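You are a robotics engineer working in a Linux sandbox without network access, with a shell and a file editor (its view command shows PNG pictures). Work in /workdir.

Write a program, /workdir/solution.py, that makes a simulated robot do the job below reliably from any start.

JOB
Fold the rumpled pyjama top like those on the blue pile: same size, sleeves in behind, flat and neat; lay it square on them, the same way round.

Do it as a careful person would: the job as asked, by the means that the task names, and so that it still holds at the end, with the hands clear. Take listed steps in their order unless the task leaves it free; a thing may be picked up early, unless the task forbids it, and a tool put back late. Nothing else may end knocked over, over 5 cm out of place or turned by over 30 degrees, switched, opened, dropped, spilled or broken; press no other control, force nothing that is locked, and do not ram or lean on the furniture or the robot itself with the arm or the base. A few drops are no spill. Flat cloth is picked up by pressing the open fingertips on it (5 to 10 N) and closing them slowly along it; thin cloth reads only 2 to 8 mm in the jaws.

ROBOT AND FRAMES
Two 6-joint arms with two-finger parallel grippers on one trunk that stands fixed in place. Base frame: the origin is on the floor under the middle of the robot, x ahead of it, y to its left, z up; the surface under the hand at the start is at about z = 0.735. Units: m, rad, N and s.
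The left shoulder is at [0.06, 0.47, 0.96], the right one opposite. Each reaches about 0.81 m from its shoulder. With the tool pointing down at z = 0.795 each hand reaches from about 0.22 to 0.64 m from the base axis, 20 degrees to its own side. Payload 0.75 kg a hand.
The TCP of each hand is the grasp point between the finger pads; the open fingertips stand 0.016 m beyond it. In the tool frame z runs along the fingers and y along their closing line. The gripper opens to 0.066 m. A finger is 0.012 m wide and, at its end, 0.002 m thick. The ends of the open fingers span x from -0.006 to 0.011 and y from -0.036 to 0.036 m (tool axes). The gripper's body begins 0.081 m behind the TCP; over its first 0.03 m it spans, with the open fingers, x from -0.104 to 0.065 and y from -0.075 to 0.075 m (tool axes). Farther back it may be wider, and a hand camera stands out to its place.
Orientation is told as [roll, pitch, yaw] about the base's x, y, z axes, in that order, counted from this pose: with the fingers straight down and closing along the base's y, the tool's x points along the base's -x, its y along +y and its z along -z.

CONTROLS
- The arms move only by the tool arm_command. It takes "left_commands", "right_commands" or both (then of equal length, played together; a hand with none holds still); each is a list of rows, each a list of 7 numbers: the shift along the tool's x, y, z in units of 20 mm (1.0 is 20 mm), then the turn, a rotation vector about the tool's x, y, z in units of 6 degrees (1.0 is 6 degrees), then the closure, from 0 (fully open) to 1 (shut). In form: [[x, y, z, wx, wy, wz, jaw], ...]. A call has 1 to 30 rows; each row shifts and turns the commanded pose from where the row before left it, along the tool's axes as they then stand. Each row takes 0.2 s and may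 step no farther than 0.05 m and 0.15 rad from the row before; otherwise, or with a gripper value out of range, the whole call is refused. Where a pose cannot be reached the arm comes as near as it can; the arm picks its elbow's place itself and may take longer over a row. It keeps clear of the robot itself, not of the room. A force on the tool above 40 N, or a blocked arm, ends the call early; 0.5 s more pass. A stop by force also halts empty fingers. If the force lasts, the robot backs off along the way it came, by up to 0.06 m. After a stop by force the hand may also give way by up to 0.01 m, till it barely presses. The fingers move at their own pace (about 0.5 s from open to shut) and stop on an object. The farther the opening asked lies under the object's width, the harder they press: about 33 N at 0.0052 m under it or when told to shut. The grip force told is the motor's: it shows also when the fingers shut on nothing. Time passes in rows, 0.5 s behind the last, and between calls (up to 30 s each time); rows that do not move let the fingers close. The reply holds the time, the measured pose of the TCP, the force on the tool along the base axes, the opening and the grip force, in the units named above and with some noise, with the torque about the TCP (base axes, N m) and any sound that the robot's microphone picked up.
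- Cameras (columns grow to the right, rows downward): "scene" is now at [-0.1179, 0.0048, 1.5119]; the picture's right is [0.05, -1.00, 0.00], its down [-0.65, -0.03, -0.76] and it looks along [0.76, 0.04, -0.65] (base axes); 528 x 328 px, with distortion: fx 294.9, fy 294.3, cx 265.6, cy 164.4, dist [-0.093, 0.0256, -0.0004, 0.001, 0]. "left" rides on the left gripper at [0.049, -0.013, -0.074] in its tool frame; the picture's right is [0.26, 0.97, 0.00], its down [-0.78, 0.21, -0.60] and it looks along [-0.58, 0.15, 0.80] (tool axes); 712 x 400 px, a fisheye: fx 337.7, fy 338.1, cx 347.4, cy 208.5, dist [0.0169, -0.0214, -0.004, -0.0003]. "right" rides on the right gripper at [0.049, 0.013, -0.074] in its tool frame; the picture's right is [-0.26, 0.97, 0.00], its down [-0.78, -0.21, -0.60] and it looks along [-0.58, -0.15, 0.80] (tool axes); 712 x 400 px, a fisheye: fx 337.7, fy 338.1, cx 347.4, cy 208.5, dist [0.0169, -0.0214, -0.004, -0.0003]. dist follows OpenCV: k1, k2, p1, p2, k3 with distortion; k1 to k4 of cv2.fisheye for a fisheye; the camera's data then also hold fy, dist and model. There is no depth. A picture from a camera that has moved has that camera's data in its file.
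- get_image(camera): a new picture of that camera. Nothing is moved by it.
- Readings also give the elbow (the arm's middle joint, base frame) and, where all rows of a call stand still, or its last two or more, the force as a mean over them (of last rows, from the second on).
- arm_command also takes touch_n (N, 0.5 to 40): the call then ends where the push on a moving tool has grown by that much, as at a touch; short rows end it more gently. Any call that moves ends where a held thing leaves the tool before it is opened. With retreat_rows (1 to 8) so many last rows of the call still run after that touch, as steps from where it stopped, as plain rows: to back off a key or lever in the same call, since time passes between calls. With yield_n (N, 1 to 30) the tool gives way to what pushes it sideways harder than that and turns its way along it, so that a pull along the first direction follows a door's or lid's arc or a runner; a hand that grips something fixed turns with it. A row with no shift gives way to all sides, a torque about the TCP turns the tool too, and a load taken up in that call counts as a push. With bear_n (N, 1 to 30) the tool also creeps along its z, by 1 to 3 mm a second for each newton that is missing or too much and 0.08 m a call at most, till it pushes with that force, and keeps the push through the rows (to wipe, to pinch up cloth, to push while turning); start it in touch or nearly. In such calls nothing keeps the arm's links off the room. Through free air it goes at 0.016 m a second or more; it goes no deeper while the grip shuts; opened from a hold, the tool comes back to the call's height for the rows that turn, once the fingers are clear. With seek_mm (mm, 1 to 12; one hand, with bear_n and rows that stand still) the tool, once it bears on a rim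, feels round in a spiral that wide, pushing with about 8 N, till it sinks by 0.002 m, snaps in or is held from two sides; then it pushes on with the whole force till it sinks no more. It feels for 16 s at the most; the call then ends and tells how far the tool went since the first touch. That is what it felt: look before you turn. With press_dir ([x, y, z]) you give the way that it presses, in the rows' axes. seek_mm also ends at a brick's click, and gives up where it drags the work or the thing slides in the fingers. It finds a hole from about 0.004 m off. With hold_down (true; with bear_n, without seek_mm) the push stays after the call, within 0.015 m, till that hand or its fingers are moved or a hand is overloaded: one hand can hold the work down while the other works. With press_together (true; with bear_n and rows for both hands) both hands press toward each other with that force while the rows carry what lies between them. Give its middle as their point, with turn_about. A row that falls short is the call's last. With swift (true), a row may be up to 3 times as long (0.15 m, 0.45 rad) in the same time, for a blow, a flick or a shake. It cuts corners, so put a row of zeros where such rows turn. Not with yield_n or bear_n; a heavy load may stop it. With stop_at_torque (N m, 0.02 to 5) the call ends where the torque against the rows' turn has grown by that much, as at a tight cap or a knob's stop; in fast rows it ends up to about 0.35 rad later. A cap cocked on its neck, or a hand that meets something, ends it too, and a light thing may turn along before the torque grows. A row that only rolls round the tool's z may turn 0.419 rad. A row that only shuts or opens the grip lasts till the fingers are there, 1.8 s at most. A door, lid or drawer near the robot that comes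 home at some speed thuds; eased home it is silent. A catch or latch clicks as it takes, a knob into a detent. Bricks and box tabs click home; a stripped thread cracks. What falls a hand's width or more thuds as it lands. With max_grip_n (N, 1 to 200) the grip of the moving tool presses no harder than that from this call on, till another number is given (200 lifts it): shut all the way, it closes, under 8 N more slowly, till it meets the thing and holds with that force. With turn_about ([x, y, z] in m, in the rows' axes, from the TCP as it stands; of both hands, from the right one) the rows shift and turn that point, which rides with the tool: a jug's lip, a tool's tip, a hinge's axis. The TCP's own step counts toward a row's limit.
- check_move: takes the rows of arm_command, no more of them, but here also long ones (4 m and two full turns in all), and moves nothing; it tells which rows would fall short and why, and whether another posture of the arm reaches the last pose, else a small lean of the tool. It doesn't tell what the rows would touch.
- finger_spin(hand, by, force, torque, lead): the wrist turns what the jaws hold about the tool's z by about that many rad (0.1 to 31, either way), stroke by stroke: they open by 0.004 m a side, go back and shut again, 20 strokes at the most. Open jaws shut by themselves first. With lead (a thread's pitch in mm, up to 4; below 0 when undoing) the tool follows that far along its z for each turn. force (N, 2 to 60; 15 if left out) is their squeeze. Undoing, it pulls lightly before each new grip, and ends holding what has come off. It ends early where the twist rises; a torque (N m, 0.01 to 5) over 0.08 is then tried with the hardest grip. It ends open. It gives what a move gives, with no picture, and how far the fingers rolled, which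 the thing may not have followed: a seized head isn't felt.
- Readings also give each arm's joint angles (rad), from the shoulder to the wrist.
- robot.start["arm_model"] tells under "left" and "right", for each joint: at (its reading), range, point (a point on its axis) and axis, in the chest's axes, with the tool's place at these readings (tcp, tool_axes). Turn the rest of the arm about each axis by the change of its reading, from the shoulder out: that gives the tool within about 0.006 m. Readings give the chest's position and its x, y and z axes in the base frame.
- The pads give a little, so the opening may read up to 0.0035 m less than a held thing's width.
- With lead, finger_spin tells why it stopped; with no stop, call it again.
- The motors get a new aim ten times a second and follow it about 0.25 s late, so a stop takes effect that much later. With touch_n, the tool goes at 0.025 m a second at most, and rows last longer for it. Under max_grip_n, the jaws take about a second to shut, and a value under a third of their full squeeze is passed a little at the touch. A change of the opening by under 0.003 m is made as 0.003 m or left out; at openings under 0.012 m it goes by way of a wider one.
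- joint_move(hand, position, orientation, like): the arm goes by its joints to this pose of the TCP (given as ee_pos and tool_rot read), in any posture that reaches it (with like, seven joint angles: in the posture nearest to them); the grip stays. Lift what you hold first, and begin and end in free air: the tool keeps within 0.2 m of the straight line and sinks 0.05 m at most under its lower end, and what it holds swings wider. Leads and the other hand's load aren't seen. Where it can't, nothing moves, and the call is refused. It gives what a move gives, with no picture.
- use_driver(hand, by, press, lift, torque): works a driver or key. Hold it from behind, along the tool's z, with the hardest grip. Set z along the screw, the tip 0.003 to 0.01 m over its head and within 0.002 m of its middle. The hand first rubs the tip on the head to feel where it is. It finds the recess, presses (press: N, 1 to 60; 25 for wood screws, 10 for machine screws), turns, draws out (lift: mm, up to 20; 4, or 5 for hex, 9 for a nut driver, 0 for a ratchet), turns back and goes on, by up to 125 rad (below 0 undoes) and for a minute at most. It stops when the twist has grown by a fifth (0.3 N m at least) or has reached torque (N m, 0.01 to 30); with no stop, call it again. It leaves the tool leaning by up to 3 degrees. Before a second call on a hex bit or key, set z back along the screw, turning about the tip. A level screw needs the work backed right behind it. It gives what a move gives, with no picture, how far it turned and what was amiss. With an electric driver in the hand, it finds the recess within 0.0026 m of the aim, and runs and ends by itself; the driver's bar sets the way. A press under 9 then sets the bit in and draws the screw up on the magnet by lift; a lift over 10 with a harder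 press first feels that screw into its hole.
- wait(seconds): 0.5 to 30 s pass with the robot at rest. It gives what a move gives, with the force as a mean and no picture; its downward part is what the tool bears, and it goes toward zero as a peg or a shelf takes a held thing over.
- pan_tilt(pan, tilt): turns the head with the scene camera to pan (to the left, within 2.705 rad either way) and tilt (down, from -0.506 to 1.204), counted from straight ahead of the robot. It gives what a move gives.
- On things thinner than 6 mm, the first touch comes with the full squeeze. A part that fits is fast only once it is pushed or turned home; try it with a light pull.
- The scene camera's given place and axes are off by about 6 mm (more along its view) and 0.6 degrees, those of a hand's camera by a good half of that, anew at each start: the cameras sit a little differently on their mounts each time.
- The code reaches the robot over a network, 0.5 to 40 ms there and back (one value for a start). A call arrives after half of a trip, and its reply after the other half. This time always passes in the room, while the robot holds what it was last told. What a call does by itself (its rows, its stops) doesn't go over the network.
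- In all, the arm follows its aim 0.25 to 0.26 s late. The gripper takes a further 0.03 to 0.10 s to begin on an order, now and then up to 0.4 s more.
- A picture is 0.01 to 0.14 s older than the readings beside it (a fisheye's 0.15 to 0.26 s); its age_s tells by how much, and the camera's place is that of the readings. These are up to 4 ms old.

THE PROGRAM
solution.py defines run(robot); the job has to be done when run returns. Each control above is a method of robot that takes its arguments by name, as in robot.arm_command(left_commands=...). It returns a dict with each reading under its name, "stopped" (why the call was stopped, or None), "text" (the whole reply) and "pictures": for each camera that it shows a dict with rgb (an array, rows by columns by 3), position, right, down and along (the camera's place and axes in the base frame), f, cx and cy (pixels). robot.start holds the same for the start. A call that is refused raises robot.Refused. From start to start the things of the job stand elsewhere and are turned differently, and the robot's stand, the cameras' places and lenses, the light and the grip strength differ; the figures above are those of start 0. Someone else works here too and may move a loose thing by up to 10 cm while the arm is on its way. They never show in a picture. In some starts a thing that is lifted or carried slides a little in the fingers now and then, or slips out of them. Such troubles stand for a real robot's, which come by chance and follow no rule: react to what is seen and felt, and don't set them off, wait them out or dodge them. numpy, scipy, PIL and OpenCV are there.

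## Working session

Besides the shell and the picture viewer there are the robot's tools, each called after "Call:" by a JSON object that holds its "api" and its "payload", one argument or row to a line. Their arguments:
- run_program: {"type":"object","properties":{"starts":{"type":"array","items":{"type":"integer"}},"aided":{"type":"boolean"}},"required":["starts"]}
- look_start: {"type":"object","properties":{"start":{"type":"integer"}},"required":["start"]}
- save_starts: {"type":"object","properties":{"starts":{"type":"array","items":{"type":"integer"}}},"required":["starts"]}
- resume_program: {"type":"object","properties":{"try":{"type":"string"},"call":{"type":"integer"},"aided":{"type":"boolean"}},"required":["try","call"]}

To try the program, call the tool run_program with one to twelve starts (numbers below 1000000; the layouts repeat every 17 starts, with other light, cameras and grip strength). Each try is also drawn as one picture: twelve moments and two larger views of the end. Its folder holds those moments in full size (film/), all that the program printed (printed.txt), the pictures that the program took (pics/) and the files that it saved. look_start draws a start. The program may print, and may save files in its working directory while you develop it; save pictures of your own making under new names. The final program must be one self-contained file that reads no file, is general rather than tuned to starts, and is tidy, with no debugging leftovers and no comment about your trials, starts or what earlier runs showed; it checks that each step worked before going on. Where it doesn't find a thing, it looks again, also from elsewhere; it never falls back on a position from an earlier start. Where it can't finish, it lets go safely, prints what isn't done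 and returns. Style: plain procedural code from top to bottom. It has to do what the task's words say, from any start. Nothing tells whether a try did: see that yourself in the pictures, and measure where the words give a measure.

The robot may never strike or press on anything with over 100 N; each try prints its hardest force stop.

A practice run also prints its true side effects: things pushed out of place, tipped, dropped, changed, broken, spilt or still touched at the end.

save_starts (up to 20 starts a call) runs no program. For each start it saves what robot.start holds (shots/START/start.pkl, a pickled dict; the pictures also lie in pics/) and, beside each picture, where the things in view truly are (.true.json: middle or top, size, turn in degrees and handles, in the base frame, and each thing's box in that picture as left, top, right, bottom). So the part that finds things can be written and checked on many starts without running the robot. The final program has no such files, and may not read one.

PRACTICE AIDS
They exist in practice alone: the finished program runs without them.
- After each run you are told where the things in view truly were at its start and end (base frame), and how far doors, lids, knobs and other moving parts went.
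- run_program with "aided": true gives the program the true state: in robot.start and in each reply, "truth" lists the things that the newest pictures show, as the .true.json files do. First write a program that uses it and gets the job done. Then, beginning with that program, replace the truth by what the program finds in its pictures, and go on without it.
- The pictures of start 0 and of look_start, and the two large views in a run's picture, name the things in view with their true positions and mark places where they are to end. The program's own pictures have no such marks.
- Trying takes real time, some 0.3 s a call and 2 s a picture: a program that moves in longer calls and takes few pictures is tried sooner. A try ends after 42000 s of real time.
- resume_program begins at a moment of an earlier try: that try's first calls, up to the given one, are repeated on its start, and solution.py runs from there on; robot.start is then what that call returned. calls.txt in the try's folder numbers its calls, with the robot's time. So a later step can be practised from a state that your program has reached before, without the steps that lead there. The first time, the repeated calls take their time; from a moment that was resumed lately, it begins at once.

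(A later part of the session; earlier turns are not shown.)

```bash
cd /workdir/dev; wc -l p*.py; cat p1_core.py p2_table.py p2_zfit.py
```

```text
  324 p1_core.py
  120 p2_table.py
  124 p2_zfit.py
  200 p3_air.py
  106 p4_pinch.py
  127 p5_fold.py
  151 p6_pile.py
  108 p8_begin.py
 1260 total
"""Spread a rumpled pyjama top, fold it like those on the pile and lay it on them."""
import cv2
import numpy as np
from scipy import ndimage, optimize
from scipy.spatial.transform import Rotation

HANDS = ("left", "right")
SIDE = {"left": 1.0, "right": -1.0}
OTHER = {"left": "right", "right": "left"}
SHOULDER = {"left": np.array([0.06, 0.47, 0.96]), "right": np.array([0.06, -0.47, 0.96])}
TOOL_DOWN = np.diag([-1.0, 1.0, -1.0])
UP = np.array([0.0, 0.0, 1.0])
TOOL_LENGTH = 0.2       # wrist to TCP
ARM_LENGTH = 0.606      # shoulder to wrist
WRIST_REACH = 0.588     # the same with the elbow still a little bent
TCP_REACH = 0.765
FULL_OPENING = 0.066
TABLE_Z = 0.735

CELL = 0.002            # the map of the table: rows run along x, columns along y
MAP_X = np.arange(0.16, 0.92, CELL)
MAP_Y = np.arange(-0.50, 0.66, CELL)
MAP_XY = np.stack(np.meshgrid(MAP_X, MAP_Y, indexing="ij"), axis=-1)

state = {}


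# ---------------------------------------------------------------- geometry

def unit(v):
    return np.asarray(v, float) / (np.linalg.norm(v) + 1e-12)


def heading(v):
    return np.arctan2(v[1], v[0])


def direction(angle):
    return np.array([np.cos(angle), np.sin(angle)])


def wrap(angle):
    return (angle + np.pi) % (2 * np.pi) - np.pi


def at(xy, z):
    return np.array([xy[0], xy[1], z])


def arm_heading(hand, point):
    return heading(np.asarray(point)[:2] - SHOULDER[hand][:2])


def tool_axes(hand, point, angles):
    """The tool's axes from its outward tilt, sideways lean and twist, all counted from the arm's own plane."""
    tilt, lean, twist = angles
    turn = Rotation.from_euler("z", arm_heading(hand, point)) * Rotation.from_euler("YXZ", [-tilt, lean, twist])
    return turn.as_matrix() @ TOOL_DOWN


def tool_angles(hand, point, axes):
    turn = Rotation.from_euler("z", -arm_heading(hand, point)) * Rotation.from_matrix(axes @ TOOL_DOWN)
    return turn.as_euler("YXZ") * [-1, 1, 1]


def posture(hand, point, tilt, lean):
    """Distance from the shoulder to the wrist, and how far the wrist bends down from the forearm."""
    offset = point - SHOULDER[hand]
    out = np.hypot(np.hypot(offset[0], offset[1]) - TOOL_LENGTH * np.sin(tilt) * np.cos(lean), TOOL_LENGTH * np.sin(lean))
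    rise = offset[2] + TOOL_LENGTH * np.cos(tilt) * np.cos(lean)
    stretch = np.hypot(out, rise)
    forearm = np.arctan2(rise, out) - np.arccos(np.minimum(stretch / ARM_LENGTH, 1.0))
    return stretch, forearm + np.pi / 2 - tilt


def within_reach(hand, point, angles):
    """The nearest pose in which neither the elbow nor the wrist comes close to straight."""
    offset = point - SHOULDER[hand]
    point = SHOULDER[hand] + offset * min(1.0, TCP_REACH / np.linalg.norm(offset))
    tilts = np.arange(-0.9, 2.3, 0.002)
    for lean in np.linspace(angles[1], 0.0, 41):
        stretch, bend = posture(hand, point, tilts, lean)
        fine = tilts[(stretch <= WRIST_REACH) & (np.hypot(bend, lean) >= 0.25) & (bend >= 0) & (bend <= 2.1)]
        if len(fine):
            break
    return point, np.array([np.clip(angles[0], fine[0], fine[-1]), lean, angles[2]])


def tilted(tilt):
    return np.array([tilt, 0.0, 0.0])


def leaning(hand, point, yaw, lean):
    """The angles of a tool that is turned by yaw and whose fingers then lean along a level vector, by its length."""
    turn = Rotation.from_rotvec([lean[1], -lean[0], 0.0]) * Rotation.from_euler("z", yaw)
    return tool_angles(hand, point, turn.as_matrix() @ TOOL_DOWN)


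# ---------------------------------------------------------------- motion

def measured(hand):
    reading = state["reading"]
    turn = Rotation.from_euler("xyz", reading[hand + "_tool_rot"]).as_matrix()
    return np.array(reading[hand + "_ee_pos"]), turn @ TOOL_DOWN


def aim_as_measured(hand):
    point, axes = measured(hand)
    state["aim"][hand] = (point, tool_angles(hand, point, axes))


def place(hand):
    return state["aim"][hand][0]


def angles_of(hand):
    return state["aim"][hand][1]


def holding(hand):
    return state["jaw"][hand] == 1.0 and state["reading"][hand + "_width"] > 0.0006


def closure(opening):
    return 1.0 - opening / FULL_OPENING


def play(paths, **options):
    """Run one row for each (point, angles, closure) of the hands' paths; True if all were run."""
    count = len(next(iter(paths.values())))
    for first in range(0, count, 30):
        commands = {}
        for hand, path in paths.items():
            point, axes = place(hand), tool_axes(hand, *state["aim"][hand])
            rows = []
            for next_point, angles, jaw in path[first:first + 30]:
                next_axes = tool_axes(hand, next_point, angles)
                shift = axes.T @ (next_point - point) / 0.02
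                turn = Rotation.from_matrix(axes.T @ next_axes).as_rotvec() / np.radians(6)
                rows.append([float(v) for v in (*shift, *turn, jaw)])
                point, axes = next_point, next_axes
            commands[hand + "_commands"] = rows
            state["aim"][hand], state["jaw"][hand] = (point, angles), jaw
        reply = state["reading"] = state["robot"].arm_command(**commands, **options)
        if reply["stopped"] or "out of reach" in reply["text"]:
            for hand in paths:
                aim_as_measured(hand)
            return False
    return True


def follow(*legs, step=0.048, rest=0, **options):
    """Move through waypoints; each leg maps a hand to (point, angles) or (point, angles, closure)."""
    hands = [hand for hand in HANDS if any(hand in leg for leg in legs)]
    last = {hand: np.hstack([*state["aim"][hand], state["jaw"][hand]]) for hand in hands}
    paths = {hand: [] for hand in hands}
    for leg in legs:
        fine, effort = {}, np.zeros(60)
        for hand in hands:
            goal = last[hand].copy()
            if hand in leg:
                goal[:4 + len(leg[hand])] = np.hstack(leg[hand])
            fine[hand] = np.linspace(last[hand], goal, 61)
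            for row in fine[hand][1:]:
                row[:3], row[3:6] = within_reach(hand, row[:3], row[3:6])
            turns = Rotation.from_matrix([tool_axes(hand, row[:3], row[3:6]) for row in fine[hand]])
            effort = np.max([effort, np.linalg.norm(np.diff(fine[hand][:, :3], axis=0), axis=1) / step,
                             (turns[:-1].inv() * turns[1:]).magnitude() / 0.135], axis=0)
            last[hand] = fine[hand][-1]
        effort = np.append(0.0, np.cumsum(effort + 1e-6))
        for mark in np.linspace(0, effort[-1], int(np.ceil(effort[-1])) + 1)[1:]:
            for hand in hands:
                row = np.array([np.interp(mark, effort, column) for column in fine[hand].T])
                paths[hand].append((row[:3], row[3:6], float(np.clip(row[6], 0, 1))))
    return play({hand: path + path[-1:] * rest for hand, path in paths.items()}, **options)


def settle(targets, tolerance=0.005):
    """Make up for the joints' friction: move on by what each hand is still short of its target."""
    short = {hand: point - measured(hand)[0] for hand, point in targets.items()}
    if max(np.linalg.norm(way) for way in short.values()) > tolerance:
        follow({hand: (place(hand) + way, angles_of(hand)) for hand, way in short.items()})


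def rise(hands, height, shift=(0.0, 0.0)):
    """Go up; a stop on the way is only the joints' friction, so go on after it."""
    goals = {hand: (place(hand) + at(shift, height), angles_of(hand)) for hand in hands}
    if not follow(goals):
        follow(goals)


def set_jaws(hands, *closures, **options):
    """One row for each closure, with the hands standing still."""
    return play({hand: [(*state["aim"][hand], jaw) for jaw in closures] for hand in hands}, **options)


def parked(hand):
    return np.array([0.24, SIDE[hand] * 0.50, 1.03]), tilted(0.3), 0.0


def park():
    for _ in range(3):
        if all(np.linalg.norm(place(hand) - parked(hand)[0]) < 0.001 for hand in HANDS):
            return
        follow({hand: parked(hand) for hand in HANDS})


def turn_head(pan, tilt):
    if state.get("head") != (pan, tilt):
        state["reading"] = state["robot"].pan_tilt(pan=pan, tilt=tilt)
        state["head"] = (pan, tilt)


# ---------------------------------------------------------------- pictures

def picture(camera):
    pic = dict(state["robot"].get_image(camera=camera)["pictures"][camera])
    pic["camera"] = camera
    if camera == "scene":
        pic["given"] = dict(pic)
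        pic = remounted(pic, state["mount"])
    return pic


def remounted(pic, error):
    """The picture with its camera turned and shifted on its mount."""
    axes = camera_axes(pic["given"])
    right, down, along = Rotation.from_rotvec(error[:3]).as_matrix() @ axes
    return dict(pic, right=right, down=down, along=along, position=pic["given"]["position"] + error[3:] @ axes)


def add_sighting(pic, seen, found):
    """Correct the scene camera's mount with a point that it saw at one place and a hand found at another."""
    state["sightings"].append((pic, project(pic, seen), found))

    def misfit(error):
        pixels = [(project(remounted(view, error), point) - pixel) / 1.5 for view, pixel, point in state["sightings"]]
        return np.hstack([*pixels, error[:3] / 0.012, error[3:] / 0.007])
    state["mount"] = optimize.least_squares(misfit, state["mount"], loss="soft_l1", x_scale=0.01).x


def camera_axes(pic):
    return np.stack([pic["right"], pic["down"], pic["along"]])


def project(pic, points):
    """Pixels (column, row) of points in the base frame."""
    local = (np.asarray(points, float) - pic["position"]) @ camera_axes(pic).T
    x, y, z = local[..., 0], local[..., 1], local[..., 2]
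    k = pic["dist"]
    if pic["model"] == "fisheye":
        radius = np.hypot(x, y) + 1e-9
        angle = np.minimum(np.arctan2(radius, z), 1.4)
        scale = angle * (1 + k[0] * angle ** 2 + k[1] * angle ** 4 + k[2] * angle ** 6 + k[3] * angle ** 8) / radius
        u, v = x * scale, y * scale
    else:
        x, y = x / np.maximum(z, 1e-3), y / np.maximum(z, 1e-3)
        r2 = np.minimum(x * x + y * y, 2.0)
        scale = 1 + k[0] * r2 + k[1] * r2 ** 2 + k[4] * r2 ** 3
        u = x * scale + 2 * k[2] * x * y + k[3] * (r2 + 2 * x * x)
        v = y * scale + k[2] * (r2 + 2 * y * y) + 2 * k[3] * x * y
    return np.stack([pic["f"] * u + pic["cx"], pic["fy"] * v + pic["cy"]], axis=-1)


def rays(pic, pixels):
    """Unit directions in the base frame through pixels (column, row)."""
    lens = np.array([[pic["f"], 0, pic["cx"]], [0, pic["fy"], pic["cy"]], [0, 0, 1.0]])
    undistort = cv2.fisheye.undistortPoints if pic["model"] == "fisheye" else cv2.undistortPoints
    flat = undistort(np.asarray(pixels, float).reshape(-1, 1, 2), lens, np.asarray(pic["dist"], float))[:, 0]
    result = np.column_stack([flat, np.ones(len(flat))]) @ camera_axes(pic)
    return result / np.linalg.norm(result, axis=1, keepdims=True)


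def sample(pic, image, points, outside=0.0):
    """The image's values at the pixels of an array of points."""
    pixels = project(pic, points).astype(np.float32)
    shape = pixels.shape[:-1]
    pixels = pixels.reshape(shape[0], -1, 2)
    values = cv2.remap(image.astype(np.float32), pixels[..., 0], pixels[..., 1], cv2.INTER_LINEAR,
                       borderValue=outside)
    return values.reshape(shape + image.shape[2:])


def map_points(z):
    return np.dstack([MAP_XY, np.full(MAP_XY.shape[:2], z)])


def hues(pic):
    """Blue against red and against green, as logarithms, and the brightness."""
    rgb = cv2.GaussianBlur(pic["rgb"].astype(np.float32), (0, 0), 0.7 if pic["camera"] == "scene" else 1.3) + 4
    return np.log(rgb[..., 2] / rgb[..., 0]), np.log(rgb[..., 2] / rgb[..., 1]), rgb.mean(axis=2)


def learn_table_colour(pic):
    """Each camera has its own colour cast; the bare table serves as its grey card."""
    values = sample(pic, np.dstack(hues(pic)), map_points(TABLE_Z)[80:280:3, 130:500:3]).reshape(-1, 3)
    values = values[values[:, 2] > 0.6 * np.percentile(values[:, 2], 90)]
    warm = values[values[:, 0] < np.percentile(values[:, 0], 20) + 0.12]
    state["cast"][pic["camera"]] = np.median(warm[:, :2], axis=0)


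def blueness(pic):
    """About 0 on the table, the wall and the mat, 0.5 on the cloth's outline and 1 on the cloth."""
    red, green, _ = hues(pic)
    cast = state["cast"][pic["camera"]]
    return np.minimum((red - cast[0]) / 0.92, (green - cast[1] - 0.05) / 0.43)


def lit_pixels(pic):
    """All but the robot's own black parts and deep shade."""
    light = hues(pic)[2]
    return ndimage.binary_erosion(light > 0.28 * np.percentile(light, 90), iterations=1 if pic["camera"] == "scene" else 4)


def cloth_pixels(pic):
    blue = blueness(pic)
    sure = ndimage.binary_opening(blue > 0.68, np.ones((2, 2)))
    shaded = ndimage.binary_opening(blue > 0.46, np.ones((3, 3)))
    return ndimage.binary_dilation(sure, iterations=25, mask=shaded)


def largest(mask):
    labels, count = ndimage.label(mask)
    return labels == 1 + np.argmax(np.bincount(labels.ravel())[1:]) if count else mask


# ---------------------------------------------------------------- the table and the pile

PILE_SIZE = np.array([0.229, 0.189])    # along and across a folded top
PILE_TOP = TABLE_Z + 0.042
THICKNESS = 0.013                       # of the freshly folded top


def pile_top():
    return PILE_TOP + THICKNESS * state["stacked"]


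def table_picture(pan=0.1):
    turn_head(pan, 0.85)
    return picture("scene")


def cloth_map(pic, z):
    """Where the plane at height z looks blue, prints and creases included."""
    points = map_points(z)
    blue = sample(pic, blueness(pic), points)
    sure = ndimage.binary_opening(blue > 0.72, np.ones((3, 3))) & (MAP_XY[..., 0] > state.get("edge", 0.0) - 0.03)
    mask = ndimage.binary_dilation(sure, iterations=6, mask=blue > 0.52)
    holes, count = ndimage.label(ndimage.binary_fill_holes(mask) & ~mask)
    small = np.bincount(holes.ravel()) < 0.007 / CELL ** 2
    return mask | (small[holes] & (holes > 0)), blue


def print_map(mask, blue):
    """The pale print within the cloth."""
    return ndimage.binary_erosion(mask, iterations=5) & (blue < 0.62)


def find_front_edge(pic):
    red, _, light = (sample(pic, layer, map_points(TABLE_Z))[:, 140:330] for layer in hues(pic))
    bare = (np.abs(red - state["cast"]["scene"][0]) < 0.2) & (light > 0.5 * np.median(light))
    return MAP_X[np.argmax(bare.mean(axis=1) > 0.5)]


def box_coordinates(centre, angle, points=MAP_XY):
    offset = points - centre
    return offset @ direction(angle), offset @ direction(angle + np.pi / 2)


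def beyond_folded_top(along, across):
    return np.maximum(np.abs(along) - PILE_SIZE[0] / 2, np.abs(across) - PILE_SIZE[1] / 2)


def find_pile(pic, near=None):
    """Middle of the pile's top and the heading of its collar: a blue rectangle with the print on one half."""
    mask, blue = cloth_map(pic, pile_top())
    layers = [layer[::2, ::2].astype(np.float32) for layer in (mask, print_map(mask, blue))]
    grid = np.stack(np.meshgrid(*[np.arange(-45, 46) * 2 * CELL] * 2, indexing="ij"), axis=-1)
    best = (-np.inf,)
    angles, allowed = np.radians(np.arange(0, 360, 5)), 1.0
    if near:
        angles = near["angle"] + np.radians(np.arange(-30, 31, 1.5))
        allowed = np.linalg.norm(MAP_XY[::2, ::2] - near["centre"], axis=-1) < 0.12
    for angle in angles:
        along, across = box_coordinates(0.0, angle, grid)
        outside = beyond_folded_top(along, across)
        rim, band = (outside < 0) & (outside > -0.025), (outside > 0.008) & (outside < 0.03)
        spot = np.abs(along + 0.05) + np.abs(across) < 0.05
        kernels = rim / rim.sum() - band / band.sum(), spot / spot.sum()
        score = allowed * sum(cv2.filter2D(layer, -1, kernel.astype(np.float32), borderType=cv2.BORDER_CONSTANT)
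                              for layer, kernel in zip(layers, kernels))
        row, column = np.unravel_index(score.argmax(), score.shape)
        best = max(best, (score.max(), MAP_X[2 * row], MAP_Y[2 * column], wrap(angle)))
    return {"score": best[0], "centre": np.array(best[1:3]), "angle": best[3]}


def pile_shadow(pic, pile, z, margin):
    """The part of the plane at height z that the pile hides from the camera."""
    hidden = np.zeros(MAP_XY.shape[:2], bool)
    eye = pic["position"]
    for level in np.linspace(TABLE_Z, pile_top(), 4):
        seen = eye[:2] + (MAP_XY - eye[:2]) * (eye[2] - level) / (eye[2] - z)
        hidden |= beyond_folded_top(*box_coordinates(pile["centre"], pile["angle"], seen)) < margin
    return hidden


def find_right_limit(pic):
    """The left end of the small things that stand to the right: they differ sharply from their surroundings."""
    light = np.clip(sample(pic, hues(pic)[2], map_points(TABLE_Z)), 0, 255).astype(np.uint8)
    around = cv2.medianBlur(light, 21).astype(float)
    busy = ndimage.uniform_filter((np.abs(light - around) > 0.2 * around).astype(float), 7) > 0.3
    busy &= ~ndimage.binary_dilation(cloth_map(pic, TABLE_Z)[0], iterations=12)
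    busy &= (np.abs(MAP_XY[..., 0] - state["edge"] - 0.22) < 0.2) & (MAP_XY[..., 1] < 0)
    return max(MAP_XY[busy][:, 1], default=MAP_Y[0])


def locate_pile(pic):
    """Look for the pile near its last place, then anywhere; True if it was found."""
    for near in (state["pile"], None):
        pile = find_pile(pic, near)
        note('pile', pile)
        if pile["score"] > 0.8:
            state["pile"] = pile
            return True
    return False


def survey(z=TABLE_Z + 0.003):
    """With the hands out of the way, look at the table: the picture, the outline of the loose top and its print."""
    park()
    for pan in (0.1, 0.4, -0.2):
        pic = table_picture(pan)
        first = remounted(state.setdefault("first_picture", pic), state["mount"])
        state["edge"] = find_front_edge(first)
        if not locate_pile(pic) and not state["pile"]:
            continue
        mask, blue = cloth_map(pic, z)
        hidden = pile_shadow(pic, state["pile"], z, 0.012)
        mask = largest(ndimage.binary_opening(mask & ~hidden, np.ones((3, 3))))
        if state["stacked"] or mask.sum() * CELL ** 2 > 0.008:
            corners = PILE_SIZE / 2 * [[1, 1], [1, -1], [-1, 1], [-1, -1]] @ direction(np.pi / 2 - state["pile"]["angle"])
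            state["lane"] = (find_right_limit(first), state["pile"]["centre"][1] + corners.min())
            return {"pic": pic, "mask": mask, "print": print_map(mask, blue), "hidden": hidden, "z": z}
    return None


# ---------------------------------------------------------------- the shape of the top

LENGTH, BODY, FOLD_LINE = 0.42, 0.15, PILE_SIZE[1] / 2      # BODY and FOLD_LINE are counted from the middle
PRINT_SPOT = (0.0, -0.152)
# One half of the outline, as (to the left, toward the collar) from the nape, with the name of the stretch before it.
OPEN_SHAPE = [((0.0, 0.0), ""), ((0.03, 0.002), "neck"), ((0.05, 0.012), "neck"), ((0.065, 0.0), "neck"),
              ((0.145, -0.036), "shoulder"), ((0.245, -0.098), "sleeve"), ((0.193, -0.178), "sleeve"),
              ((BODY, -0.165), "sleeve"), ((BODY, -LENGTH), "side"), ((0.0, -LENGTH), "hem")]
STRIP_SHAPE = OPEN_SHAPE[:4] + [((FOLD_LINE, -0.014), "shoulder"), ((FOLD_LINE, -LENGTH), "side"), ((0.0, -LENGTH), "hem")]


def on_top(fit, points):
    """Table positions of points given as (to the left, toward the collar) from the nape."""
    axes = np.stack([direction(fit["angle"] + np.pi / 2), direction(fit["angle"])])
    return fit["nape"] + (np.asarray(points) * fit["scale"]) @ axes


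def in_top(fit, points):
    along, across = box_coordinates(fit["nape"], fit["angle"], points)
    return np.stack([across, along], axis=-1) / fit["scale"]


def lookup(layer, points):
    cells = (np.asarray(points) - MAP_XY[0, 0]) / CELL
    return ndimage.map_coordinates(np.asarray(layer, float), np.moveaxis(cells, -1, 0), order=1, mode="nearest")


def depth_in(mask):
    """The distance from the outline: above 0 inside, below 0 outside."""
    return CELL * ndimage.gaussian_filter(ndimage.distance_transform_edt(mask) - ndimage.distance_transform_edt(~mask), 1)


def half_shape(side, folded):
    return STRIP_SHAPE if side in folded else OPEN_SHAPE


def outline_samples(folded):
    """Points along the outline of a top with these sides folded in, their outward normals and their (name, side)."""
    points, normals, names = [], [], []
    for side in (1, -1):
        shape = half_shape(side, folded)
        for (start, _), (end, name) in zip(shape, shape[1:]):
            edge = np.subtract(end, start)
            count = int(np.ceil(np.linalg.norm(edge) / 0.008))
            for share in (np.arange(count) + 0.5) / count:
                points.append((start + share * edge) * [side, 1])
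                normals.append(unit([-edge[1], edge[0]]) * [side, 1])
                names.append((name, side))
    return np.array(points), np.array(normals), names


def rough_fits(mask, folded, angles):
    """The best place of the shape for each angle, as (score, angle, nape)."""
    polygon = [(side * a, b + 0.2) for side in (1, -1) for (a, b), _ in half_shape(side, folded)[::side]]
    image, step = mask[::2, ::2].astype(np.float32), 2 * CELL
    for angle in angles:
        corners = on_top({"nape": 0.0, "angle": angle, "scale": 1.0}, polygon) / step + 75
        inside = cv2.fillPoly(np.zeros((151, 151), np.uint8), [np.round(corners[:, ::-1]).astype(np.int32)], 1)
        depth = ndimage.distance_transform_edt(inside) - ndimage.distance_transform_edt(1 - inside)
        kernel = np.clip(depth / 2, -1, 1) * np.clip(2 - np.abs(depth) / 3, 0, 1) + 0.3 * inside
        score = cv2.filter2D(image, -1, kernel.astype(np.float32), borderType=cv2.BORDER_CONSTANT)
        row, column = np.unravel_index(score.argmax(), score.shape)
        yield score.max(), angle, MAP_XY[2 * row, 2 * column] + 0.2 * direction(angle)


def fit_top(mask, folded=(), near_angle=None):
    """Where the top lies, and for each (name, side) how much of that stretch of its outline shows."""
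    angles = np.radians(np.arange(0, 360, 5)) if near_angle is None else near_angle + np.radians(np.arange(-30, 31, 5))
    depth = depth_in(mask)
    points, normals, names = outline_samples(folded)

    def as_fit(values):
        return {"nape": values[:2], "angle": values[2], "scale": 1 + [0.02, 0.06] * np.tanh(values[3:])}

    def showing(values, tolerance):
        inner, rim, outer = (lookup(depth, on_top(as_fit(values), points + way * normals)) for way in (-0.008, 0, 0.008))
        return (np.abs(rim) < tolerance) & (inner - outer > 0.009)

    fits = []
    for _, angle, nape in sorted(rough_fits(mask, folded, angles), key=lambda fit: -fit[0])[:6]:
        values = np.array([*nape, angle, 0.0, 0.0])
        for tolerance in (0.02, 0.012, 0.008):
            rim = points[showing(values, tolerance)]
            values = optimize.least_squares(
                lambda v: np.hstack([lookup(depth, on_top(as_fit(v), rim)) / 0.004, 2 * v[3:]]),
                values, loss="soft_l1", x_scale=[0.01, 0.01, 0.05, 1, 1], max_nfev=15).x
        shown = showing(values, 0.013)
        parts = {part: np.mean([seen for seen, name in zip(shown, names) if name == part]) for part in set(names)}
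        fits.append(dict(as_fit(values), score=showing(values, 0.008).mean(), shows=parts))
    return max(fits, key=lambda fit: fit["score"])


def edge_at(mask, fit, side, along):
    """How far from the middle line the cloth ends on one side, at this place along the top."""
    cloth = in_top(fit, MAP_XY[mask])
    return np.median([np.max(side * cloth[np.abs(cloth[:, 1] - along - way) < 0.003, 0], initial=0.0)
                      for way in np.linspace(-0.012, 0.012, 5)])


def way_out(mask, inner, angle):
    """How far it is from a spot on the cloth to its outline, along a heading."""
    along, across = box_coordinates(inner, angle, MAP_XY[mask])
    return np.median([np.max(along[np.abs(across - way) < 0.003], initial=-0.1) for way in np.linspace(-0.012, 0.012, 5)])


def tip_of(mask, way, radius=0.035):
    """The cloth's farthest point in a direction, and the middle of the cloth around that point."""
    cloth = MAP_XY[mask]
    tip = cloth[np.argmax(cloth @ way)]
    return tip, cloth[np.linalg.norm(cloth - tip, axis=1) < radius].mean(axis=0)


def best_side(fit):
    """The side of the top whose outline shows best, and how well its worst stretch does."""
    showing = {side: [fit["shows"][part, side] for part in ("shoulder", "sleeve", "side")] for side in (1, -1)}
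    side = max(showing, key=lambda side: sum(showing[side]))
    return side, min(showing[side])


def face_up(view, fit):
    near = np.linalg.norm(in_top(fit, MAP_XY[view["print"]]) - PRINT_SPOT, axis=1) < 0.05
    return near.sum() * CELL ** 2 > 0.0004
```

```bash
cd /workdir/dev; cat p3_air.py p4_pinch.py
```

```text
# ---------------------------------------------------------------- shaking out the heap

def hang_pose(hand, z):
    return np.array([0.4, 0.05 if hand == "left" else -0.1, z]), tilted(1.4)


def ready_pose(hand, z):
    return np.array([0.38, SIDE[hand] * 0.16, z]), tilted(1.1), 0.0


def grab(hand, spot, z):
    """Shut the fingers on loose cloth at this height and lift it a little; True if they hold it."""
    point = at(spot, z + 0.004)
    angles = within_reach(hand, point + 0.05 * UP, tilted(0.0))[1]
    follow({hand: (point + 0.13 * UP, angles)}, {hand: (point + 0.03 * UP, angles)}, {hand: (point, angles)})
    set_jaws([hand], 0.35, 0.7, 1.0)
    rise([hand], 0.15)
    if not holding(hand):
        set_jaws([hand], 0.0)
    return holding(hand)


def pick_heap():
    """Take a shallow hold in the middle of whatever lies there; the hand that has it, or None."""
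    for height in (0.033, 0.013, 0.0):
        view = survey(TABLE_Z + 0.006 + height / 2)
        if view is None:
            continue
        depth = ndimage.distance_transform_edt(view["mask"])
        spot = MAP_XY[np.unravel_index(depth.argmax(), depth.shape)]
        hand = "left" if np.linalg.norm(spot - SHOULDER["left"][:2]) < 0.7 or spot[1] > 0 else "right"
        if grab(hand, spot, TABLE_Z + height):
            follow({hand: hang_pose(hand, 1.4), OTHER[hand]: ready_pose(OTHER[hand], 1.12)})
            return hand
    return None


def lowest_in_scene(holder):
    """The scene camera's place and its line of sight to the lower end of what hangs from the hand."""
    turn_head(0.0, 0.52)
    pic = picture("scene")
    drop, aside = np.meshgrid(np.arange(0, 0.66, 0.002), np.arange(-0.14, 0.14, 0.002), indexing="ij")
    grid = measured(holder)[0] + np.dstack([np.full(drop.shape, 0.02), aside, -drop])
    eye = pic["position"]
    behind = eye[:2] + (grid - eye)[..., :2] * (eye[2] - PILE_TOP) / np.maximum(eye[2] - grid[..., 2:], 0.01)
    clear = lookup(pile_shadow(pic, state["pile"], PILE_TOP, 0.02), behind) < 0.5
    labels, _ = ndimage.label(ndimage.binary_closing(sample(pic, cloth_pixels(pic), grid) > 0.5, iterations=4) & clear)
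    upper = labels[20:80]
    if not upper.any():
        return None
    cloth = labels == np.bincount(upper[upper > 0]).argmax()
    last = np.flatnonzero(cloth.any(axis=1))[-1]
    return eye, at(grid[last - 3:last + 1][cloth[last - 3:last + 1]].mean(axis=0), grid[last, 0, 2])


def lowest_at_rest(holder):
    """The same, once the cloth has stopped swinging."""
    tips = []
    for _ in range(8):
        line = lowest_in_scene(holder) if holding(holder) else None
        if line is None:
            return None
        tips.append(line[1])
        if len(tips) > 2 and np.ptp(tips[-3:], axis=0).max() < 0.012:
            break
        state["reading"] = state["robot"].wait(seconds=0.5)
    return line[0], np.mean(tips[-3:], axis=0)


def lowest_from_hand(hand, eye, tip, span):
    """Cross the scene camera's line from the eye to the tip with the hand camera's line to the lowest cloth."""
    pic = picture(hand)
    ahead = unit((tip - pic["position"]) * [1, 1, 0])
    rise, aside = np.meshgrid(np.arange(-span, span, 0.001), np.arange(-span, span, 0.001), indexing="ij")
    grid = tip + rise[..., None] * UP + aside[..., None] * np.cross(UP, ahead)
    blue = ndimage.binary_opening(hues(pic)[0] - state["cast"][hand][0] > 0.42, np.ones((5, 5)))
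    labels, _ = ndimage.label(sample(pic, blue, grid) > 0.5)
    cloth = np.isin(labels, labels[-1]) & (labels > 0)
    if cloth.sum() < 100:
        return None
    first = np.argmax(cloth.any(axis=1))
    sight = at(grid[first:first + 12][cloth[first:first + 12]].mean(axis=0), grid[first, 0, 2]) - pic["position"]
    share = np.linalg.solve(np.column_stack([sight[:2], (eye - tip)[:2]]), (eye - pic["position"])[:2])[0]
    return pic["position"] + share * sight


def hands_apart():
    return np.linalg.norm(measured("left")[0] - measured("right")[0])


def take_lowest(holder):
    """With the free hand, take the lowest tip of what hangs from the holder; the length between them, or None."""
    hand, angles = OTHER[holder], tilted(1.25)
    for depth in (0.026, 0.032, 0.04):
        line = lowest_at_rest(holder)
        if line is None:
            return None
        eye, tip = line
        for back, rise, span in ((0.15, 0.02, 0.1), (0.055, -0.008, 0.035)):
            point = at(tip[:2] - back * direction(arm_heading(hand, tip)), max(tip[2], 0.84) + rise)
            follow({hand: (point, angles, 0.0)}, rest=1)
            found = lowest_from_hand(hand, eye, tip, span)
            if found is not None:
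                tip = found
        grip = tip + depth * UP + 0.008 * measured(hand)[1][:, 2]
        aim = grip + (place(hand) - measured(hand)[0]) * [1, 1, 0]
        follow({hand: (aim - (depth + 0.016) * UP, angles)}, {hand: (aim, angles)}, step=0.03)
        settle({hand: grip})
        set_jaws([hand], 1.0)
        if holding(hand):
            return hands_apart()
        follow({hand: (grip - 0.05 * UP, angles, 0.0)}, {hand: ready_pose(hand, grip[2] - 0.03)}, rest=2)
    return None


def abreast(x, y, z, gap, tilt):
    """Both hands side by side, gap apart."""
    return {hand: (np.array([x, y + SIDE[hand] * gap / 2, z]), tilted(tilt)) for hand in HANDS}


def hand_over(giver, length):
    """Let go with one hand, so that the cloth swings down clear of the other and then hangs from it."""
    taker = OTHER[giver]
    follow(abreast(0.43, 0.0, 1.3, 0.85 * length, 1.3))
    set_jaws([giver], 0.0)
    follow({giver: (place(giver) + [-0.04, SIDE[giver] * 0.08, 0.0], angles_of(giver))},
           {giver: ready_pose(giver, 1.08), taker: hang_pose(taker, 1.5)})
    return taker


def sleeve_hand():
    """Which hand has a sleeve, if the top hangs flat between that sleeve and the opposite corner of the hem."""
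    turn_head(0.0, 0.52)
    pic = picture("scene")
    held = {hand: measured(hand)[0] for hand in HANDS}
    middle = (held["left"] + held["right"]) / 2
    drop, y = MAP_XY[..., 0] - 0.3, MAP_XY[..., 1]
    plane = np.dstack([np.full(y.shape, middle[0] + 0.02), y, middle[2] - drop])
    mask = ndimage.binary_fill_holes(sample(pic, cloth_pixels(pic), plane) > 0.5)
    fit = fit_top(largest(mask & (drop < 0.38) & (y < held["left"][1]) & (y > held["right"][1])))
    note('hanging', fit['score'], fit['nape'], np.degrees(fit['angle']))
    if fit["score"] < 0.3 or abs(np.sin(fit["angle"])) < 0.5:
        return None
    return "left" if fit["nape"][1] > middle[1] else "right"


def let_go():
    set_jaws(HANDS, 0.3)
    rise(HANDS, 0.1, (-0.02, 0.0))


def lay_diagonally(gap):
    """Draw the stretched top onto the table toward the robot, with the hem to the left and the sleeve to the right."""
    right, left = state["lane"]
    hem = np.array([state["edge"] + 0.15, np.clip((right + left) / 2 + 0.22, right + 0.02, left - 0.025)])
    back = direction(-0.35)
    ends = {"left": hem, "right": hem + gap * direction(heading(back) - np.pi / 2)}
    legs = [{hand: (at(end + way * back, TABLE_Z + height), tilted(tilt)) for hand, end in ends.items()}
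            for way, height, tilt in ((0.33, 0.35, 1.1), (0.05, 0.075, 0.6), (0.0, 0.045, 0.4))]
    last = legs[-1]["right"][0]
    last[1] = max(last[1], right - 0.02)
    follow(*legs)
    let_go()


def put_down():
    """Lower whatever the hands hold onto the free part of the table and let go."""
    holders = [hand for hand in HANDS if holding(hand)]
    if holders:
        poses = abreast(state["edge"] + 0.17, np.mean(state["lane"]), TABLE_Z + 0.1,
                        min(hands_apart(), 0.3) * (len(holders) - 1), 0.5)
        follow({hand: (at(pose[0], max(place(hand)[2], 1.1)), tilted(0.9)) if hand in holders else parked(hand)
                for hand, pose in poses.items()}, {hand: poses[hand] for hand in holders})
        set_jaws(holders, 0.0)
        rise(holders, 0.12)


def spread_heap():
    """Hang the top from its lowest tips in turn till it is held across its diagonal, and lay it down so."""
    holder = pick_heap()
    for _ in range(5 if holder else 0):
        length = take_lowest(holder)
        if length is None:
            break
        if length > 0.38:
            follow(abreast(0.5, -0.04, 1.22, min(length + 0.06, 0.495), 1.2), rest=2)
            if not all(holding(hand) for hand in HANDS):
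                break
            sleeve = sleeve_hand() if hands_apart() > 0.425 else None
            if sleeve == "right":
                lay_diagonally(hands_apart() + 0.012)
                return True
            if sleeve == "left":        # the wrong way round: leave the hem on top for the left hand to find
                hand_over("left", length)
                break
        holder = hand_over(holder, length)
    put_down()
    return False


# ---------------------------------------------------------------- pinching cloth off the table

WIGGLE = 0.0012         # a row that only shuts the grip would wait for the fingers
MOST_TWIST = 2.7
FINGERTIP = np.array([0.0025, 0.0, 0.016])      # between the ends of the fingers, in the tool's axes


def tip_pose(hand, spot, height, yaw, lean):
    """The pose that puts the fingertips at this height over the spot, leaning more than asked if it has to."""
    tips, lean = at(spot, TABLE_Z + height), np.array(lean, float)
    point = tips + FINGERTIP[2] * UP
    while (unit(lean) @ direction(arm_heading(hand, tips)) > 0.65 and np.linalg.norm(lean) < 0.75 + 2 * height
           and posture(hand, point, *leaning(hand, tips, yaw, lean)[:2])[0] > WRIST_REACH):
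        lean += 0.02 * unit(lean)
    angles = within_reach(hand, point, leaning(hand, tips, yaw, lean))[1]
    angles[2] = np.clip(angles[2], -MOST_TWIST, MOST_TWIST)
    return tips - tool_axes(hand, tips, angles) @ FINGERTIP, angles


def plan_grip(hand, spot, closing, leeway=0.0, facing=None, dip=0.0):
    """The most upright grip that closes along a heading, the fingertip on that side lower by the angle `dip`; or None."""
    point, radial = at(spot, TABLE_Z + 0.035), arm_heading(hand, spot)
    facing = radial if facing is None else facing
    grips = []
    for miss in np.linspace(-leeway, leeway, 11):
        yaw, out = facing + wrap(2 * (closing + np.pi / 2 - facing)) / 2 + miss, direction(closing + miss)
        for pitch in np.arange(0.0, 0.75, 0.02) * np.sign(np.cos(yaw - radial)):
            lean = pitch * direction(yaw) - dip * out
            if posture(hand, point, *leaning(hand, point, yaw, lean)[:2])[0] < WRIST_REACH - 0.008:
                grips.append({"spot": np.array(spot), "yaw": yaw, "lean": lean, "out": out, "dip": dip,
                              "cost": pitch ** 2 + miss ** 2})
                break
    return min(grips, key=lambda grip: grip["cost"], default=None)


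def plan_edge_grip(hand, inner, out, opening, leeway=0.0, facing=None, dip=0.0):
    """A grip with one fingertip on the inner spot and the other beyond the cloth's edge, toward the heading `out`."""
    grip = plan_grip(hand, inner + opening / 2 * direction(out), out, leeway, facing, dip)
    return grip and dict(grip, spot=inner + opening / 2 * grip["out"], inner=inner)


def grip_pose(hand, grip, height, shift=0.0):
    return tip_pose(hand, grip["spot"] + shift, height, grip["yaw"], grip["lean"])


def find_again(pic, view, spot, expected=(0.0, 0.0), span=35):
    """How far from its place in the view a picture shows the cloth around a spot (within span mm of the expected)."""
    wide = np.stack(np.meshgrid(*[np.arange(-85 - span, 86 + span) * 0.001] * 2, indexing="ij"), axis=-1)
    near = wide[span:-span, span:-span]
    points = np.dstack([spot + expected + near, np.full(near.shape[:2], view["z"])])
    blue = sample(pic, blueness(pic), points)
    usable = (sample(pic, lit_pixels(pic), points) > 0.9) & (points[..., 0] > state["edge"] + 0.01)
    usable &= lookup(ndimage.binary_dilation(view["hidden"], iterations=8), points[..., :2]) < 0.5
    seen = usable * ((blue > 0.6) * 1.0 - (blue < 0.25)) * np.exp(-(near ** 2).sum(axis=-1) / 0.08 ** 2)
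    known = np.clip(lookup(depth_in(view["mask"]), spot + wide) / 0.004, -1, 1)
    shifts = wide[85:-85, 85:-85]
    score = cv2.matchTemplate(known.astype(np.float32), seen.astype(np.float32), cv2.TM_CCORR)
    score -= 300 * ((shifts / (0.001 * span)) ** 2).sum(axis=-1)
    best = np.unravel_index(score.argmax(), score.shape)
    return expected - shifts[best] if score[best] > 0.75 * np.abs(seen).sum() else None


def press_and_close(grips, view, opening):
    jaw = closure(opening)
    follow({hand: (*grip_pose(hand, grip, 0.13), jaw) for hand, grip in grips.items()},
           {hand: grip_pose(hand, grip, 0.045) for hand, grip in grips.items()}, rest=1)
    for hand, grip in grips.items():
        grip["offset"] = find_again(picture(hand), view, grip["spot"])
        if grip["offset"] is None:
            return False
        add_sighting(view["pic"], at(grip["spot"], view["z"]), at(grip["spot"] + grip["offset"], view["z"]))
        grip["spot"] = grip["spot"] + grip["offset"]
    short = {hand: place(hand) - measured(hand)[0] for hand in grips}
    poses = {hand: grip_pose(hand, grip, view["z"] - TABLE_Z + 0.014) for hand, grip in grips.items()}
    follow({hand: (point + short[hand], angles) for hand, (point, angles) in poses.items()}, step=0.02)
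    settle({hand: at(point, measured(hand)[0][2]) for hand, (point, _) in poses.items()}, 0.004)
    widths = [opening] * 6 + list(np.arange(opening - 0.008, 0.012, -0.008)) + [0.0]
    paths = {hand: [(place(hand) + WIGGLE * measured(hand)[1][:, 0] * (row > 4 and (len(widths) - row) % 2 == 0)
                     - (opening - width) / 2 * grip["dip"] * UP, angles_of(hand), closure(width))
                    for row, width in enumerate(widths)] for hand, grip in grips.items()}
    down = unit(sum(-measured(hand)[1][2] for hand in grips))
    play(paths, bear_n=7.0, press_dir=[float(v) for v in down])
    for hand, grip in grips.items():
        state["aim"][hand] = (at(place(hand), measured(hand)[0][2] - 0.008), angles_of(hand))
        grip["spot"] = (measured(hand)[0] + measured(hand)[1] @ FINGERTIP)[:2]
    return all(holding(hand) for hand in grips)


def pinch(grips, view, opening):
    """Press the open fingertips on the cloth and close them slowly; rise again unless both hands have it."""
    if None in grips.values():
        return False
    if press_and_close(grips, view, opening):
        return True
    let_go()
    return False


def wipe_off(ways):
    """Loosen the grip and move on, so that the held ends slip out and are wiped flat; then rise."""
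    follow({hand: (place(hand) + at(0.002 * way, 0.0), angles_of(hand), closure(0.016)) for hand, way in ways.items()},
           {hand: (place(hand) + at(0.004 * way, 0.0), angles_of(hand)) for hand, way in ways.items()},
           {hand: (place(hand) + at(0.04 * way, 0.0), angles_of(hand)) for hand, way in ways.items()}, step=0.014)
    rise(ways, 0.1)
```

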